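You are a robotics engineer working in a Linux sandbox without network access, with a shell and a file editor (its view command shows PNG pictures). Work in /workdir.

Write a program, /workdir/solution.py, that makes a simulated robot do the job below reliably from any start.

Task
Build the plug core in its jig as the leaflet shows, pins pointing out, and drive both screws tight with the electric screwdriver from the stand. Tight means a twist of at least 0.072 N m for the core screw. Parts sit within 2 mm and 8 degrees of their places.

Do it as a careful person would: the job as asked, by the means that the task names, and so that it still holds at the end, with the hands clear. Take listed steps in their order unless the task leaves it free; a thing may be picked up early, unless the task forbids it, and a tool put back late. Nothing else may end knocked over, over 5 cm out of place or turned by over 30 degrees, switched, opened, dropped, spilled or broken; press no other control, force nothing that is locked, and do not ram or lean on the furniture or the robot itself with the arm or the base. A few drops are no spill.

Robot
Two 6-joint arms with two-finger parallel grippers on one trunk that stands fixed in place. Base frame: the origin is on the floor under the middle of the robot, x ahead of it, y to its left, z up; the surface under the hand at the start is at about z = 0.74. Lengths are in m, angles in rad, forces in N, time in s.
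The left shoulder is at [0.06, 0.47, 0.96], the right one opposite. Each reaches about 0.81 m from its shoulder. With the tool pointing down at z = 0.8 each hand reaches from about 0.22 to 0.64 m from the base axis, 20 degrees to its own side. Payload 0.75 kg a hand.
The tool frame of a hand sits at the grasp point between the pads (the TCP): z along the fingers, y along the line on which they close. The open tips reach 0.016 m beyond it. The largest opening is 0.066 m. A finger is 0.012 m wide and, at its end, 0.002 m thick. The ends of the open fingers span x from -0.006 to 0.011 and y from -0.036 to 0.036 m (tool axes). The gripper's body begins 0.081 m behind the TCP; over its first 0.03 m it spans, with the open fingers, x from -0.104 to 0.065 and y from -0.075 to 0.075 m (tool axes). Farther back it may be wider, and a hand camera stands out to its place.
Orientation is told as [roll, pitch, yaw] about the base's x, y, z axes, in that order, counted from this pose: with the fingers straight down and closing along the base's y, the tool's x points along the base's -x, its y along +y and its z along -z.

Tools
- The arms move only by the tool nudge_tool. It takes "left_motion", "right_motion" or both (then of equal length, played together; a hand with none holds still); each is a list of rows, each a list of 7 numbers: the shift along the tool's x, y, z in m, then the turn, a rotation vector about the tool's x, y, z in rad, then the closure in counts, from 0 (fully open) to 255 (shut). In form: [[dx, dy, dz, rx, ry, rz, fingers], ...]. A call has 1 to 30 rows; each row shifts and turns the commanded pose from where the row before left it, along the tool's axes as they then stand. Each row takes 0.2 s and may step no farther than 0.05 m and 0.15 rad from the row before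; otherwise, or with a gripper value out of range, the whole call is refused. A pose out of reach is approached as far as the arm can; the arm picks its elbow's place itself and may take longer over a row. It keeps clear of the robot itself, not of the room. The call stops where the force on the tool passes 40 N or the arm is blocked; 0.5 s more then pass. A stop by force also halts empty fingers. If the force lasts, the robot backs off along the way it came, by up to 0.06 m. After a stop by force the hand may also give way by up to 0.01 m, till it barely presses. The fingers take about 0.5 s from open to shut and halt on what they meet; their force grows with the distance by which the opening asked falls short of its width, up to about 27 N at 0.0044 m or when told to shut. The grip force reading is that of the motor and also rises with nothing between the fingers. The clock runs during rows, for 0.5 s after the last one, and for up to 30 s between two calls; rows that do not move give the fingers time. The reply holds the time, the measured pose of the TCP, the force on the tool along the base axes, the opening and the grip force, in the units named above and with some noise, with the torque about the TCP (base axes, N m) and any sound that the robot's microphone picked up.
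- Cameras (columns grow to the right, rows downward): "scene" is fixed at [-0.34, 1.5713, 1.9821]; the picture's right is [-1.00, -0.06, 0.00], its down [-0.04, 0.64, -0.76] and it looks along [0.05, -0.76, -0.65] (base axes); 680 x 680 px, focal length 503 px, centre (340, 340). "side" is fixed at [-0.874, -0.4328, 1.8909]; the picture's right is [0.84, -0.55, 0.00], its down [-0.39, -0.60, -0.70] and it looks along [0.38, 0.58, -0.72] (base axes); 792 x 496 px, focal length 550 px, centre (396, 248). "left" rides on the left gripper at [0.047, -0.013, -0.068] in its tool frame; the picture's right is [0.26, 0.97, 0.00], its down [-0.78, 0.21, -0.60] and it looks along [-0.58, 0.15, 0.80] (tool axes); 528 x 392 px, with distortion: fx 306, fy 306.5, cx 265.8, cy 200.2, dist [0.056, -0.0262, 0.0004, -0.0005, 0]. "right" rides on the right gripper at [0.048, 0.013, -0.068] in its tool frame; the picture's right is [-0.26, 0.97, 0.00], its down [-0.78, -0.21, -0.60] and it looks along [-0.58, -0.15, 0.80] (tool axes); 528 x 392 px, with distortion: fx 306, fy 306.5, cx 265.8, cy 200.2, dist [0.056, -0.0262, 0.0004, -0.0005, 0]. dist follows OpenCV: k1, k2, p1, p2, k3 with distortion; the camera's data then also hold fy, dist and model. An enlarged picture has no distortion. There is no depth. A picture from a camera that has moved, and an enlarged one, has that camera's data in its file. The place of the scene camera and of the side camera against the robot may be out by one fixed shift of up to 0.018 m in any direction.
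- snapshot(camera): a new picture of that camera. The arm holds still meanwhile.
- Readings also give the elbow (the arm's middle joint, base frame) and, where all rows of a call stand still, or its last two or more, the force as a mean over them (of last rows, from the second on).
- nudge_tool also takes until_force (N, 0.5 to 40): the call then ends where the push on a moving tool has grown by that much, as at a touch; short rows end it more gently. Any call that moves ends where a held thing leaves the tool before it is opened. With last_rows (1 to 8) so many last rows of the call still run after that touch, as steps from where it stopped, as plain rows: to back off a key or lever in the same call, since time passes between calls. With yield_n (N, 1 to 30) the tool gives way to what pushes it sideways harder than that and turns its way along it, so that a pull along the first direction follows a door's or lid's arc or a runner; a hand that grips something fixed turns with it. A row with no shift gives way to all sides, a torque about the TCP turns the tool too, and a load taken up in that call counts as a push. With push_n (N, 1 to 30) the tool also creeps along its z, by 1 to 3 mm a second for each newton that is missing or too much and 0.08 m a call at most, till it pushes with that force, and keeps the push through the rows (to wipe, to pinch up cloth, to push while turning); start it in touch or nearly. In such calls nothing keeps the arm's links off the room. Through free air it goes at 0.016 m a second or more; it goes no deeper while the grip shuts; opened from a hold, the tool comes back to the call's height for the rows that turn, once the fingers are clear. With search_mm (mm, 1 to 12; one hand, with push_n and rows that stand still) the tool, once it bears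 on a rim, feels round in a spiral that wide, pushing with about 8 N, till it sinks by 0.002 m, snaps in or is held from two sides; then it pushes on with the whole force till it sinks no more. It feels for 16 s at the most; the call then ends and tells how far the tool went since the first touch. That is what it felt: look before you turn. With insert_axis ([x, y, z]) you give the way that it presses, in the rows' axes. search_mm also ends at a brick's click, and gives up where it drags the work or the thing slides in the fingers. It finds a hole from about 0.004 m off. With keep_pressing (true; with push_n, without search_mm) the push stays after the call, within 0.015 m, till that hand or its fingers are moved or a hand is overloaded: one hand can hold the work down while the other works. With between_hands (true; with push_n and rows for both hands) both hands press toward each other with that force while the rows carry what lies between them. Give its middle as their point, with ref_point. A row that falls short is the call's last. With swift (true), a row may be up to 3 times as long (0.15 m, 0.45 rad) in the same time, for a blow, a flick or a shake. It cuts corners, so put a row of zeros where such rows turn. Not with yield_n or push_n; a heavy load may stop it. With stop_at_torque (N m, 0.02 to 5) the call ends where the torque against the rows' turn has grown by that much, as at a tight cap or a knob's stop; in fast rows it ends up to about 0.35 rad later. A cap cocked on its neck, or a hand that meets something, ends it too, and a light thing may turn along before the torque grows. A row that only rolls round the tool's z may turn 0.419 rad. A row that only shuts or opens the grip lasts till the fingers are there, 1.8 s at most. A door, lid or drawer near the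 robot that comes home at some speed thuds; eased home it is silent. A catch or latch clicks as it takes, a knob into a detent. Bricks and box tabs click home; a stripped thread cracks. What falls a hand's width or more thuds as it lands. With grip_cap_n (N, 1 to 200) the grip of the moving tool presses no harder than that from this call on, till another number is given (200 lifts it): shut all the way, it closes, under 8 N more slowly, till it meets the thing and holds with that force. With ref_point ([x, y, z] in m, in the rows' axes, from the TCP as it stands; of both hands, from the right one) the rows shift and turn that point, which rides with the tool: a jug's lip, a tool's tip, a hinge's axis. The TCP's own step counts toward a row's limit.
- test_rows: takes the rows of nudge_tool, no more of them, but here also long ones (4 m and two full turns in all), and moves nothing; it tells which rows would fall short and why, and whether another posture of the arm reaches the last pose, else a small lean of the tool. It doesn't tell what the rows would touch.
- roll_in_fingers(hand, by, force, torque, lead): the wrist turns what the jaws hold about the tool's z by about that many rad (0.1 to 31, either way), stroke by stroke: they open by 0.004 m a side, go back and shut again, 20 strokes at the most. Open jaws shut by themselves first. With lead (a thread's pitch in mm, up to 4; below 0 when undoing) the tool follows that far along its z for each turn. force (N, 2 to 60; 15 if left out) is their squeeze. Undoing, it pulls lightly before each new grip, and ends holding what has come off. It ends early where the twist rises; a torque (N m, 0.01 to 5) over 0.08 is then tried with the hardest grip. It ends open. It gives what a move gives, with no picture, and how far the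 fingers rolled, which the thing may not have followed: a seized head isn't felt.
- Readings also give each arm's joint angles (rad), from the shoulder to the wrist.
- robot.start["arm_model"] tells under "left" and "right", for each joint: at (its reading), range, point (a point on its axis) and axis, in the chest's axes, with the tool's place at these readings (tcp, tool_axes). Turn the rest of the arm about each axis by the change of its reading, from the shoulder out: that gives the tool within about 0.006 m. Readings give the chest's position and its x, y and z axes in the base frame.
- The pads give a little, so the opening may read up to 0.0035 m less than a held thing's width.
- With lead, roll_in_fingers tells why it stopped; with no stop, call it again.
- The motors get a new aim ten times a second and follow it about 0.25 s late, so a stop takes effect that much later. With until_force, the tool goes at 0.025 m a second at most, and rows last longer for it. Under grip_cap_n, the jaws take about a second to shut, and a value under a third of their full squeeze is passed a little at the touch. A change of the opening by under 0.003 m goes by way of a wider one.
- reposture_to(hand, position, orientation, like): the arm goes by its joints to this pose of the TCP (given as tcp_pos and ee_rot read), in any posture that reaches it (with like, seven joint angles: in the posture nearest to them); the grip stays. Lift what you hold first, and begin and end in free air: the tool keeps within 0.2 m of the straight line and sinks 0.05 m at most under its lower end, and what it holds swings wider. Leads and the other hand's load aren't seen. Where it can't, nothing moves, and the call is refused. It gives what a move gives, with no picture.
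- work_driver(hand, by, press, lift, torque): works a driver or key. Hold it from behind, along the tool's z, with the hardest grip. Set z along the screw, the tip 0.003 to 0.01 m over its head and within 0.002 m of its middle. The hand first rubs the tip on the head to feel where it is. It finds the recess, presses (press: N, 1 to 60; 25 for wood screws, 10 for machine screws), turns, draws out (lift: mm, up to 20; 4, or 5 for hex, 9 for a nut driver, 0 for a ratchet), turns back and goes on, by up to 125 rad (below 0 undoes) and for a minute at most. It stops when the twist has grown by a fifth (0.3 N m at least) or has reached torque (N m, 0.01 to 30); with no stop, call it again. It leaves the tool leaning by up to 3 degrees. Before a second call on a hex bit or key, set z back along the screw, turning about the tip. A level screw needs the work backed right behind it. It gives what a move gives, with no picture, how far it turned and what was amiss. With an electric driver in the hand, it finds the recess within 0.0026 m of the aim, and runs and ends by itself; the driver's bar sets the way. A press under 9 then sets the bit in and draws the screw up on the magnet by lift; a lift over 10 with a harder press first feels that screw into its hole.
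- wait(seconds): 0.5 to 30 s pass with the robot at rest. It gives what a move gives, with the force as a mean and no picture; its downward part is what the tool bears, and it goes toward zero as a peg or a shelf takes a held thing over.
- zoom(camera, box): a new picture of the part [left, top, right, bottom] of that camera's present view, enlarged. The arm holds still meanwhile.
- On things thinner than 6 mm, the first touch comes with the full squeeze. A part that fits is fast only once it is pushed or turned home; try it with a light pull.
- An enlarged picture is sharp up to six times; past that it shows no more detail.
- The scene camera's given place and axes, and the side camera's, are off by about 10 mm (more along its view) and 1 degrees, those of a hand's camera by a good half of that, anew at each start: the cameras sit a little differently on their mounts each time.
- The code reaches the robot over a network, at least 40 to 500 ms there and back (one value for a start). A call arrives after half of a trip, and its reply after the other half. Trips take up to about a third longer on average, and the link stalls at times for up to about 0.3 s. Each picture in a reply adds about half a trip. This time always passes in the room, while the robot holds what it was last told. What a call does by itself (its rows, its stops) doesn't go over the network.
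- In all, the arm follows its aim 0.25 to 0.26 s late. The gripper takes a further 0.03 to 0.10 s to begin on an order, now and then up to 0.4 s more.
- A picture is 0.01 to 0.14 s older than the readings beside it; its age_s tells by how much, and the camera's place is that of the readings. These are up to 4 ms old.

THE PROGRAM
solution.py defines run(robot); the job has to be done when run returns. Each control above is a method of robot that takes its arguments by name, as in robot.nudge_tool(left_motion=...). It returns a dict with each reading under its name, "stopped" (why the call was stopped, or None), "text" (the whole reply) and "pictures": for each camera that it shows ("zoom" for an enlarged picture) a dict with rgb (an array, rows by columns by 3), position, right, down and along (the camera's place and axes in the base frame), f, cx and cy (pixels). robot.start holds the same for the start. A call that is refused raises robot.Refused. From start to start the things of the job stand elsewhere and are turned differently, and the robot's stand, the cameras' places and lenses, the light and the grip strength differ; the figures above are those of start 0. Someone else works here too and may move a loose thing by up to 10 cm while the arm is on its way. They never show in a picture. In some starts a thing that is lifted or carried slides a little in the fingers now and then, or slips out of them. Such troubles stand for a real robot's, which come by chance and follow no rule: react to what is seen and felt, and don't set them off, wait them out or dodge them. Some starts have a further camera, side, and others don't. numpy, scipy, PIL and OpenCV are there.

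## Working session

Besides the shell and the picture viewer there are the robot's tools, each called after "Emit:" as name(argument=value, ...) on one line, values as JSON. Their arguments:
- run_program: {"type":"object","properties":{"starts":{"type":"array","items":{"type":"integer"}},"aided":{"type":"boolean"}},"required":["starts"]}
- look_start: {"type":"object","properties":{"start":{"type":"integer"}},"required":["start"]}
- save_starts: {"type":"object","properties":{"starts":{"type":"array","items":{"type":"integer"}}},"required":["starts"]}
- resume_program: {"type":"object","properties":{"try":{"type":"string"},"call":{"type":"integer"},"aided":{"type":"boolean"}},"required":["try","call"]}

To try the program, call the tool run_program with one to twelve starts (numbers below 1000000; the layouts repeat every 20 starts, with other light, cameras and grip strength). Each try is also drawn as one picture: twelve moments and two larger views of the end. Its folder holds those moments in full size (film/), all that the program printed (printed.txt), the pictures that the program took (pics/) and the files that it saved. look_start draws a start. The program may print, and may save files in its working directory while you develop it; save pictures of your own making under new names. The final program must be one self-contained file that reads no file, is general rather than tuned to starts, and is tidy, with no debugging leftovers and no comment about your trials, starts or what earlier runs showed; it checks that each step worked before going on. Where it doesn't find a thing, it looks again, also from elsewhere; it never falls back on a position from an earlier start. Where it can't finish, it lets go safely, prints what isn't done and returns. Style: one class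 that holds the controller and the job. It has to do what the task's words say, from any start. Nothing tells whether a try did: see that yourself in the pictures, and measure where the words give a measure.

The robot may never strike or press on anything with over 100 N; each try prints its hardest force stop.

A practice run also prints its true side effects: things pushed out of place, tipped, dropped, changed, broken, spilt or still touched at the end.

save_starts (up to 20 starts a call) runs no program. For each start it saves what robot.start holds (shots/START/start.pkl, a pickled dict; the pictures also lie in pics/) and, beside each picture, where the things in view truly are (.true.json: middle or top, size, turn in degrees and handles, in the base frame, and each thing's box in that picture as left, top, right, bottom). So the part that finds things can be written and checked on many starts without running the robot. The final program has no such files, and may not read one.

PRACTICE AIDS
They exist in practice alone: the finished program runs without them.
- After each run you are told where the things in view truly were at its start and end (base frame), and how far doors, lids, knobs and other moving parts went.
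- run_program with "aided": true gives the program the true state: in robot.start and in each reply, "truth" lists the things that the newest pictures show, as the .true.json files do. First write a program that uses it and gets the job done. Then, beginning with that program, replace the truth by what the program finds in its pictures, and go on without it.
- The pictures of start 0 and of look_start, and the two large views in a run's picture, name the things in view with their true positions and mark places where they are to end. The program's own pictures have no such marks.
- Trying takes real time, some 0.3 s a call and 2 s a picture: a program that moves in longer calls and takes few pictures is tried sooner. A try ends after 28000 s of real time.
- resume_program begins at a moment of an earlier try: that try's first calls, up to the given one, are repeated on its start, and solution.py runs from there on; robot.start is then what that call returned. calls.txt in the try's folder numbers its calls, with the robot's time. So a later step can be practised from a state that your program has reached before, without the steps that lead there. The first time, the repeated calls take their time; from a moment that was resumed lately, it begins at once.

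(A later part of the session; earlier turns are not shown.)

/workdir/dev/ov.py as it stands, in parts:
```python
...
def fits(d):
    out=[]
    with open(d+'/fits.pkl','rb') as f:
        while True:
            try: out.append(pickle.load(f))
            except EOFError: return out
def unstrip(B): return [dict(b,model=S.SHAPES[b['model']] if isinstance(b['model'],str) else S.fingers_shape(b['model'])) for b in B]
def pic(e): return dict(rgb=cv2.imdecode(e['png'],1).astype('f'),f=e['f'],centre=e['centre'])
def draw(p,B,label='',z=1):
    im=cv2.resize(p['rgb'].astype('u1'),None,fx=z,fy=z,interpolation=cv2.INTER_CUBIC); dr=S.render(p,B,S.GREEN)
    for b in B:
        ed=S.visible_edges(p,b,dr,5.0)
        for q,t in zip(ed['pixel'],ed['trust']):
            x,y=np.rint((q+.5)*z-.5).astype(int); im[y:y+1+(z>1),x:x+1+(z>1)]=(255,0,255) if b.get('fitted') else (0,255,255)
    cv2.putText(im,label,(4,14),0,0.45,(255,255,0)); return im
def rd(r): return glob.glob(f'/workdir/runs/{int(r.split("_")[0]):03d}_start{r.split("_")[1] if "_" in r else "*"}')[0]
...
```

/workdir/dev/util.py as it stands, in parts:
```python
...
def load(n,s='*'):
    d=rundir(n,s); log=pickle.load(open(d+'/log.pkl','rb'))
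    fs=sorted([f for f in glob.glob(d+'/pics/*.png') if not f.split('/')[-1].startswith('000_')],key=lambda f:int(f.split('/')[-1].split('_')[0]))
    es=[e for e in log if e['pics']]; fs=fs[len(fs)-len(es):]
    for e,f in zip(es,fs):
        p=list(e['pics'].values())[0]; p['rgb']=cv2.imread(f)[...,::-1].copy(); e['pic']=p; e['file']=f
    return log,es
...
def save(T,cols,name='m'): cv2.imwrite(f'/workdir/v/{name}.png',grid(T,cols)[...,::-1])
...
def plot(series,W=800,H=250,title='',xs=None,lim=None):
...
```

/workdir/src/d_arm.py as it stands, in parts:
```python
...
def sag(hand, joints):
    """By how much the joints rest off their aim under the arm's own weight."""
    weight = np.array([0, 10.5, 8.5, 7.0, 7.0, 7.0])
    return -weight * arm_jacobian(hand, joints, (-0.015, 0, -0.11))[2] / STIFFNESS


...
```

View /workdir/v/m.png

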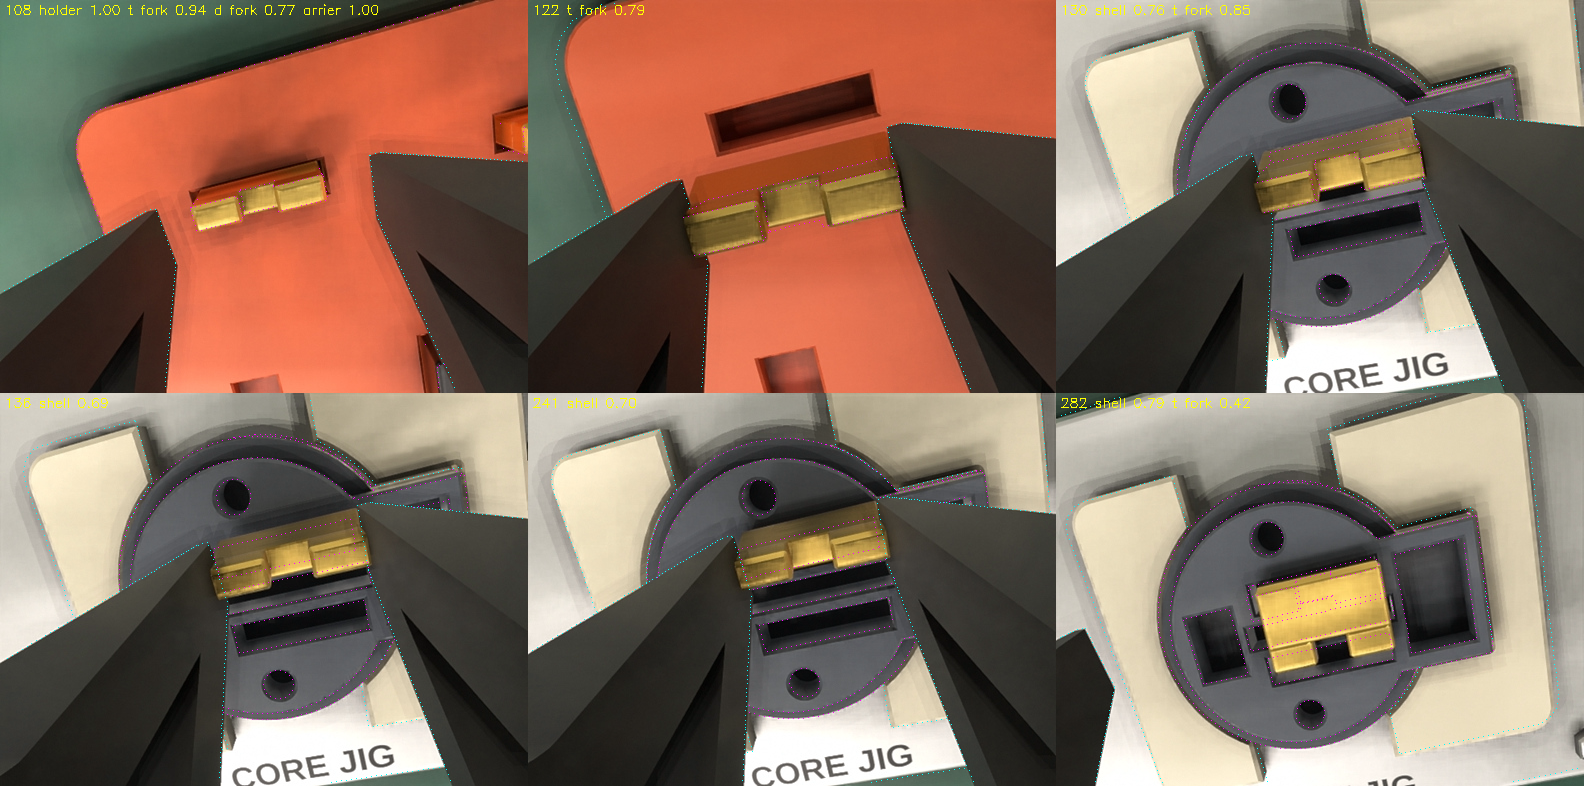

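```bash
cd /workdir && python - <<'E'
import sys; sys.path[:0]=['/workdir','/workdir/dev']
from ov import *
F={e['n']:e for e in fits(rd('12'))}
def crop(n,x0,y0,w,h,z):
    im=pic(F[n])['rgb'].astype('u1')[y0:y0+h,x0:x0+w]; return cv2.resize(im,None,fx=z,fy=z,interpolation=cv2.INTER_CUBIC)
save([crop(122,140,60,260,200,3),crop(282,150,130,195,150,4),crop(130,190,90,195,150,4),crop(108,170,120,195,150,4)],2)
E
```

```text
(no output)
```

View /workdir/v/m.png

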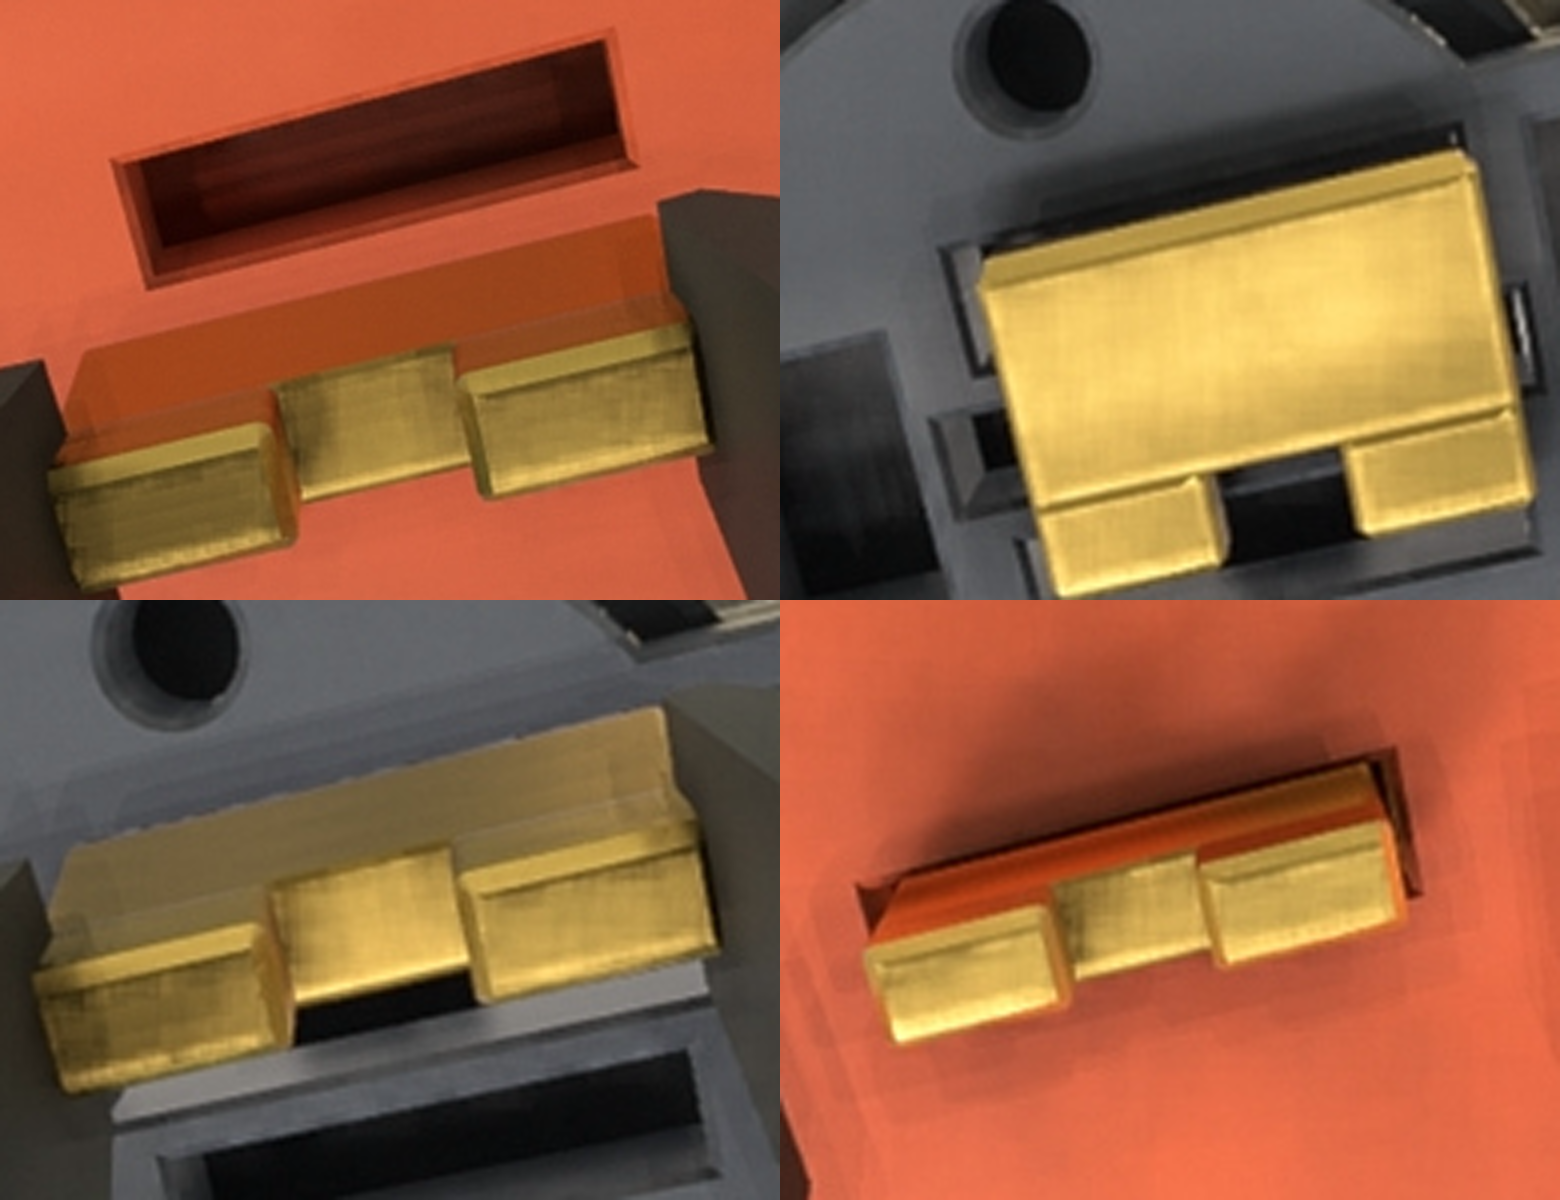

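```bash
cd /workdir && python - <<'E'
import sys; sys.path[:0]=['/workdir','/workdir/dev']
from ov import *
F={e['n']:e for e in fits(rd('12'))}
def g(im): return (255*(np.clip(im/190,0,1))**0.8).astype('u1')
p=pic(F[97]); p['rgb']=g(p['rgb']).astype('f')
save([draw(p,unstrip(F[97]['out']),'',3)],1)
E
cat dev/mod.py | head -80
```

```text
# parametric models for measuring
from util import *
for f in ('a_geom','c_vision'): exec(open(f'/workdir/src/{f}.py').read())
GREEN=(62,110,88);BLUE=(60,105,220);GREY=(112,118,126);STEEL=(175,180,182);IVORY=(245,242,220);ORANGE=(225,100,55);BLACK=(45,45,46);BRASS=(215,180,90)
def jig(p):
    r=p['r'];cx=p['cx'];g=p['g'];h=p['h'];w=p['w'];c=p['c']
    a=np.arccos(g/r)/DEG; b=np.arcsin(w/r)/DEG
    back=np.vstack([(-g,h),arc(c,90,180,(p['x0']+c,h-c),5),arc(c,180,270,(p['x0']+c,c-h),5),(-g,-h),arc(r,180+a,180-a,count=14)])
    front=np.vstack([(g,-h),arc(c,270,360,(p['x1']-c,c-h),5),arc(c,0,90,(p['x1']-c,h-c),5),(g,h),arc(r,a,b,count=4),(p['n'],w),(p['n'],-w),arc(r,-b,-a,count=4)])
    return solid(prism(box(cx-p['X'],cx+p['X'],-p['Y'],p['Y'],p['R']),-p['t'],0,STEEL,wall=GREEN,trust=(.5,0,0)),*[prism(o,0,p['z'],IVORY,trust=(1,0,0)) for o in (back,front)])
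JIG=dict(r=25.7,cx=0,g=14.5,h=31,w=12.7,c=5,x0=-37,x1=47,n=36,X=62,Y=47,R=5,t=8,z=5)
def shell(p):
    po=[(box(p['f0'],p['f1'],s*p['fy']-p['fw'],s*p['fy']+p['fw']),4,.3) for s in(1,-1)]+[(box(p['d0'],p['d1'],-p['dw'],p['dw']),4,.3),(box(p['c0'],p['c1'],-p['cw'],p['cw']),4,.35),(box(p['p0'],p['p1'],-p['pw'],p['pw']),4,.4)]+[(arc(p['hr'],centre=(p['hx'],s*p['hy']),count=16),4,.3) for s in(1,-1)]
    return solid(prism(keyhole(p['R'],p['n'],p['w']),0,p['zf'],np.array(GREY)*.75,wall=np.array(GREY)*.45),prism(keyhole(p['r'],p['n'],p['w']),p['zf'],12,GREY,pockets=po,wall=np.array(GREY)*.5,trust=(1,1,0)))
SHELL=dict(f0=-5.8,f1=17.8,fy=7,fw=2.8,d0=-8.5,d1=19,dw=2.3,c0=-19.5,c1=-10,cw=6.8,p0=20.5,p1=33,pw=9.3,hr=2.9,hx=0,hy=17,R=25,r=22.5,n=35,w=12,zf=8)
def cover(p):
    po=[(arc(p['hr'],centre=(p['hx'],s*p['hy']),count=16),14.5,.3) for s in(1,-1)]
    return solid(prism(arc(p['R'],30,330,count=36),0,14,GREY,trust=(0,1,.3)),prism(keyhole(p['R'],p['n'],p['w']),14,16,GREY,pockets=po,trust=(1,1,.3)))
COVER=dict(R=25,n=33,w=11.2,hr=3.2,hx=0,hy=17)
def holder(p):
    return solid(prism(box(-p['X'],p['X'],-p['Y'],p['Y'],p['R']),0,10,ORANGE,pockets=[(box(p['c0'],p['c1'],p['y0'],p['y1']),4,.6)],wall=np.array(ORANGE)*.4))
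HOLDER=dict(X=82,Y=42,R=8,c0=-68,c1=-58,y0=-29,y1=-15.5)
def finger(p,s):
    o=lambda x0,x1,y0,y1: box(x0,x1,*sorted((s*y0,s*y1)))
    return solid(prism(o(p['x0b'],p['x1b'],p['yib'],p['yob']),-30,p['zt'],BLACK,top=o(p['x0t'],p['x1t'],p['yit'],p['yot']),wall=BLACK,trust=(1,1,0)),
      prism(o(-14,36,3,17),-55,-30,BLACK,top=o(p['x0b'],p['x1b'],p['yib'],p['yob']),wall=BLACK,trust=(0,0,0)))
FINGER=dict(x0b=-11,x1b=23,yib=1.5,yob=13,x0t=-6,x1t=6,yit=0,yot=2,zt=16)
def camof(p): 
    u,_,v=np.linalg.svd(np.c_[p['right'],p['down'],p['along']]); return frame(u@v,p['position'])
def overlay(pic,bodies,ground=GREEN,s=1,gain=1):
    im=cv2.resize(np.clip(pic['rgb']*gain,0,255).astype('u1'),None,fx=s,fy=s,interpolation=cv2.INTER_CUBIC); dr=render(pic,bodies,ground)
    for k,b in enumerate(bodies):
        if not len(b['model']['trust']): continue
        for q in visible_edges(pic,b,dr,4)['pixel']: cv2.circle(im,tuple((((q+.5)*s-.5)*16).astype(int)),10,[(255,0,255),(255,255,0),(0,255,255),(255,0,0),(0,255,0)][k%5],-1,cv2.LINE_AA,4)
    cv2.putText(im,' '.join('%.2f'%b['match'] for b in bodies if 'match' in b),(4,16),0,.5,(255,255,0)); return im
def fit1(pic,model,pose,ground,coarse=True,others=()):
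    b=dict(model=model,pose=pose,groups=['s']); g={'s':dict(pose=pose,spread=spread(10,10,10,5,5,5),step=np.zeros(6))}; B=[b]+list(others)
    if coarse:
        sc,st=best_shift(shrunk(pic,3),B,g,'s',ground,30,[(0,0,z*MM,0,0,a*DEG) for a in(-4,0,4) for z in (-6,0,6)]); move_group(B,g,'s',st)
        refine(shrunk(pic,2),B,g,ground,(8,5))
    refine(pic,B,g,ground,(6,4,3)); b['doubt']=g['s']['doubt']; return b
def measure(build,P,free,views,ground,iters=4):
    "views: list of dict(pic,pose,others); joint fit of the shape's numbers and the poses"
    P=dict(P)
    for it in range(iters):
        m=build(P); ms=[build({**P,k:P[k]+.05}) for k in free]; A=np.eye(len(free))*1.0; bb=np.zeros(len(free))
        for v in views:
            b=fit1(v['pic'],m,v['pose'],v.get('ground',ground),False,v.get('others',())); v['pose']=b['pose']; v['body']=b
            e=visible_edges(v['pic'],b,render(v['pic'],[b]+list(v.get('others',())),v.get('ground',ground)),3); pl,st=edge_candidates(v['pic'],e,6)
            sg=3 if it<2 else 1.5
            od=st*np.exp(-.5*(pl/sg)**2); k=od.argmax(1); r=pl[np.arange(len(k)),k]; w=od.max(1)*e['trust']
            d=m['end']-m['start']; t=np.einsum('nec,ec->ne',e['local'][:,None]-m['start'],d)/(d*d).sum(1); t=np.clip(t,0,1)
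            ei=length(m['start']+t[...,None]*d-e['local'][:,None]).argmin(1); t=t[np.arange(len(ei)),ei][:,None]
            Jp=edge_jacobian(v['pic'],apply(b['pose'],e['local']),e['normal'],b['pose'])
            Js=np.array([(Jp[:,:3]*(q['start'][ei]*(1-t)+q['end'][ei]*t-e['local'])).sum(1)/.05 for q in ms]).T
            H=np.linalg.inv(Jp.T@(Jp*w[:,None]))@(Jp*w[:,None]).T; Js=Js-Jp@(H@Js); r=r-Jp@(H@r)
            A+=Js.T@(Js*w[:,None]); bb+=Js.T@(w*r)
        x=np.linalg.solve(A,bb)
        for k,dx in zip(free,x): P[k]=round(float(P[k]+dx),2)
    print(P); return P
def fingers_of(e,h,P=None,mount=None):
    tcp=frame(Ro.from_euler('xyz',e[h+'_ee_rot']).as_matrix()@FINGERS_DOWN,e[h+'_tcp_pos']); t=inverse(camof(e['pic']))@tcp if mount is None else inverse(mount)
    return [dict(model=finger(P or FINGER,s),pose=t@frame(None,(0,s*e[h+'_width']/2,0)),groups=[]) for s in (1,-1)]
JIG={'r': 25.58, 'cx': 0, 'g': 14.13, 'h': 31.13, 'w': 12.51, 'c': 5.03, 'x0': -36.16, 'x1': 46.26, 'n': 35.63, 'X': 62, 'Y': 45.98, 'R': 5, 't': 8, 'z': 6.02}
COVER={'R': 25, 'n': 32.85, 'w': 11.13, 'hr': 2.95, 'hx': 0, 'hy': 16.45}
SHELL={'f0': -5.43, 'f1': 17.32, 'fy': 6.78, 'fw': 2.54, 'd0': -7.94, 'd1': 18.85, 'dw': 2.05, 'c0': -18.41, 'c1': -9.69, 'cw': 6.35, 'p0': 20.64, 'p1': 32.41, 'pw': 8.91, 'hr': 2.76, 'hx': 0, 'hy': 16.48, 'R': 25, 'r': 22.0, 'n': 34.93, 'w': 12.02, 'zf': 8.5}
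HOLDER={'X': 82, 'Y': 41.84, 'R': 7.82, 'c0': -66.72, 'c1': -57.17, 'y0': -28.74, 'y1': -15.43}
def tcpof(e,h): return frame(Ro.from_euler('xyz',e[h+'_ee_rot']).as_matrix()@FINGERS_DOWN,e[h+'_tcp_pos'])
def undist(p):
    if 'dist' not in p: return as_picture(p)
    K=np.array([[p['f'],0,p['cx']-.5],[0,p['fy'],p['cy']-.5],[0,0,1]]); K2=K.copy();K2[0,0]=K2[1,1]=315
    return as_picture(dict(p,rgb=cv2.undistort(p['rgb'],K,np.array(p['dist']),None,K2),f=315))
FINGER={'x0b': -16.26, 'x1b': 18.21, 'yib': 4.37, 'yob': 21.74, 'yit': 0.23, 'x0t': -0.76, 'x1t': 9.08, 'yot': 1.69, 'zt': 15.46}
```

View /workdir/v/m.png

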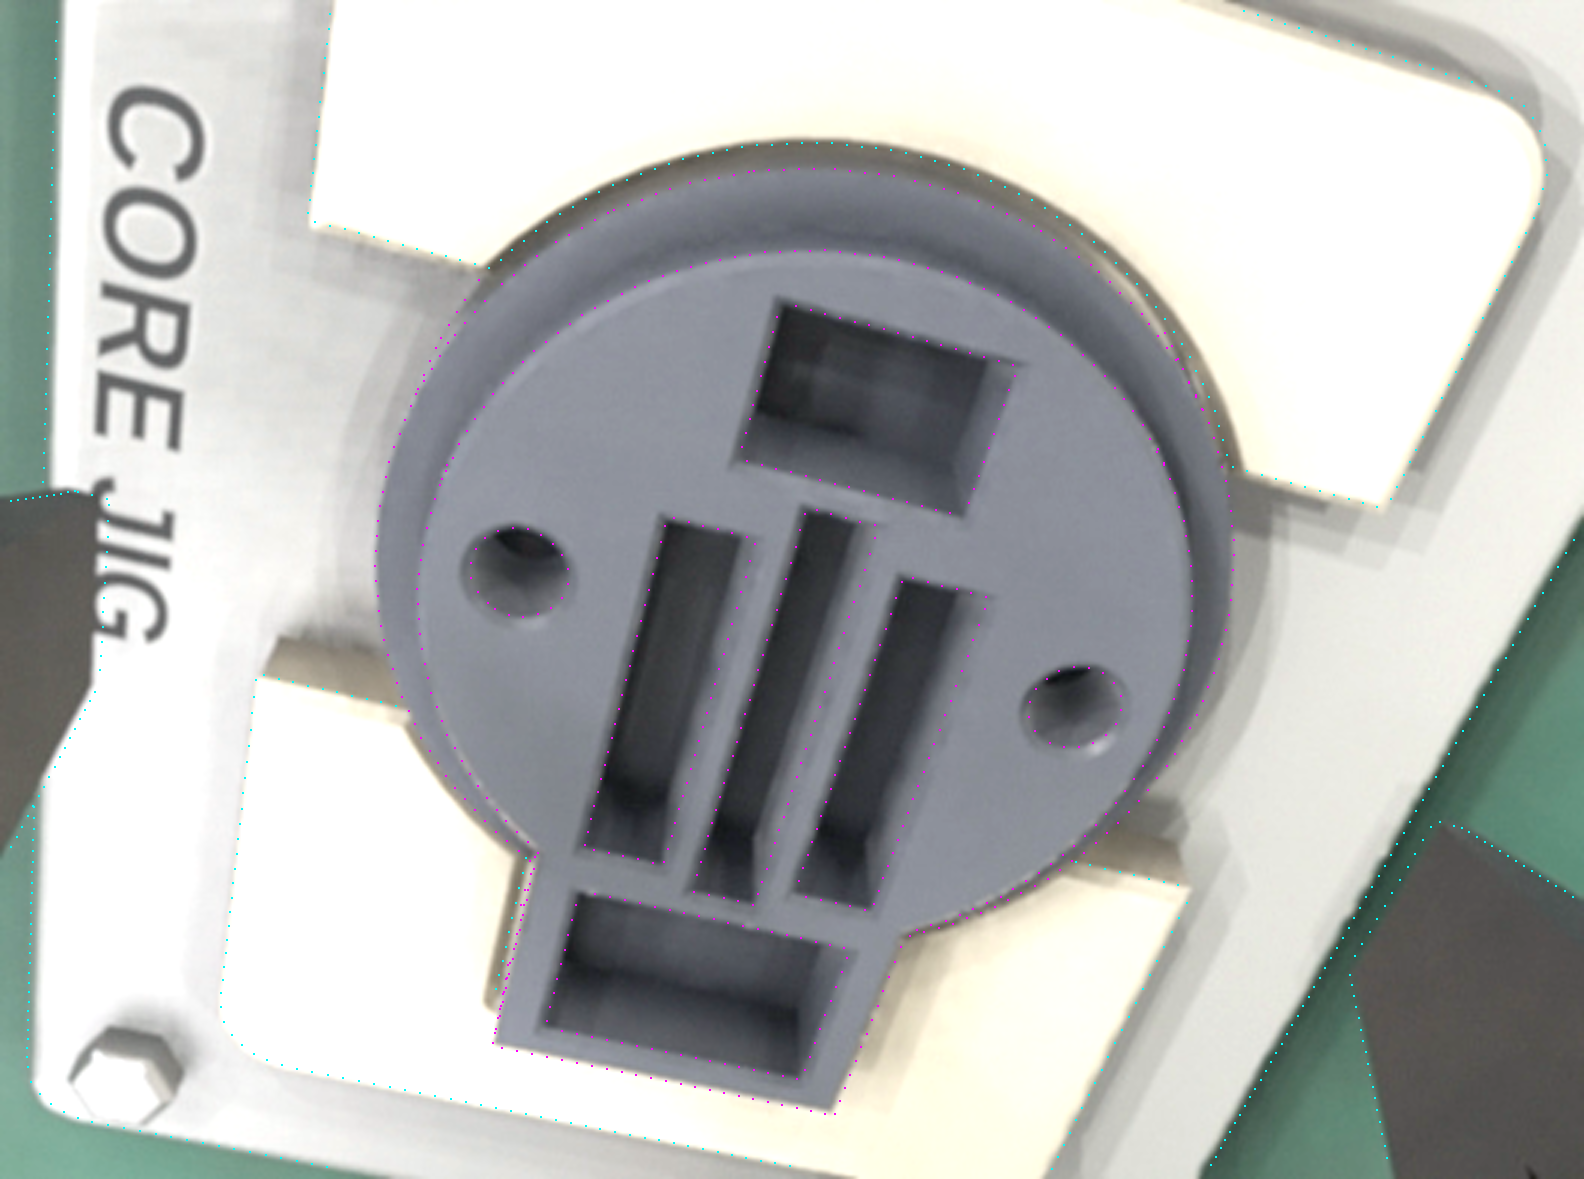

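```bash
cd /workdir && cat > dev/mv.py <<'E'
import sys; sys.path[:0]=['/workdir','/workdir/dev']
from ov import *
def moves(d):
    out=[]
    with open(d+'/moves.pkl','rb') as f:
        while True:
            try: out.append(pickle.load(f))
            except EOFError: return out
if __name__=='__main__':
    M=[m for m in moves(rd(sys.argv[1])) if int(sys.argv[2])<=m['n']<=int(sys.argv[3])]
    U=np.array([m['u'] for m in M]); A=np.array([m['aim']+S.sag(m['hand'],m['u']) for m in M]); B=np.array([m['bias'] for m in M]); u0=U.mean(0)
    save([plot([(U[:,k]-u0[k])*1000,(A[:,k]-u0[k])*1000,B[:,k]*1000],W=780,H=300,title=f'j{k+1}') for k in range(6)],2)
E
python dev/mv.py 12 209 275
```

```text
(no output)
```

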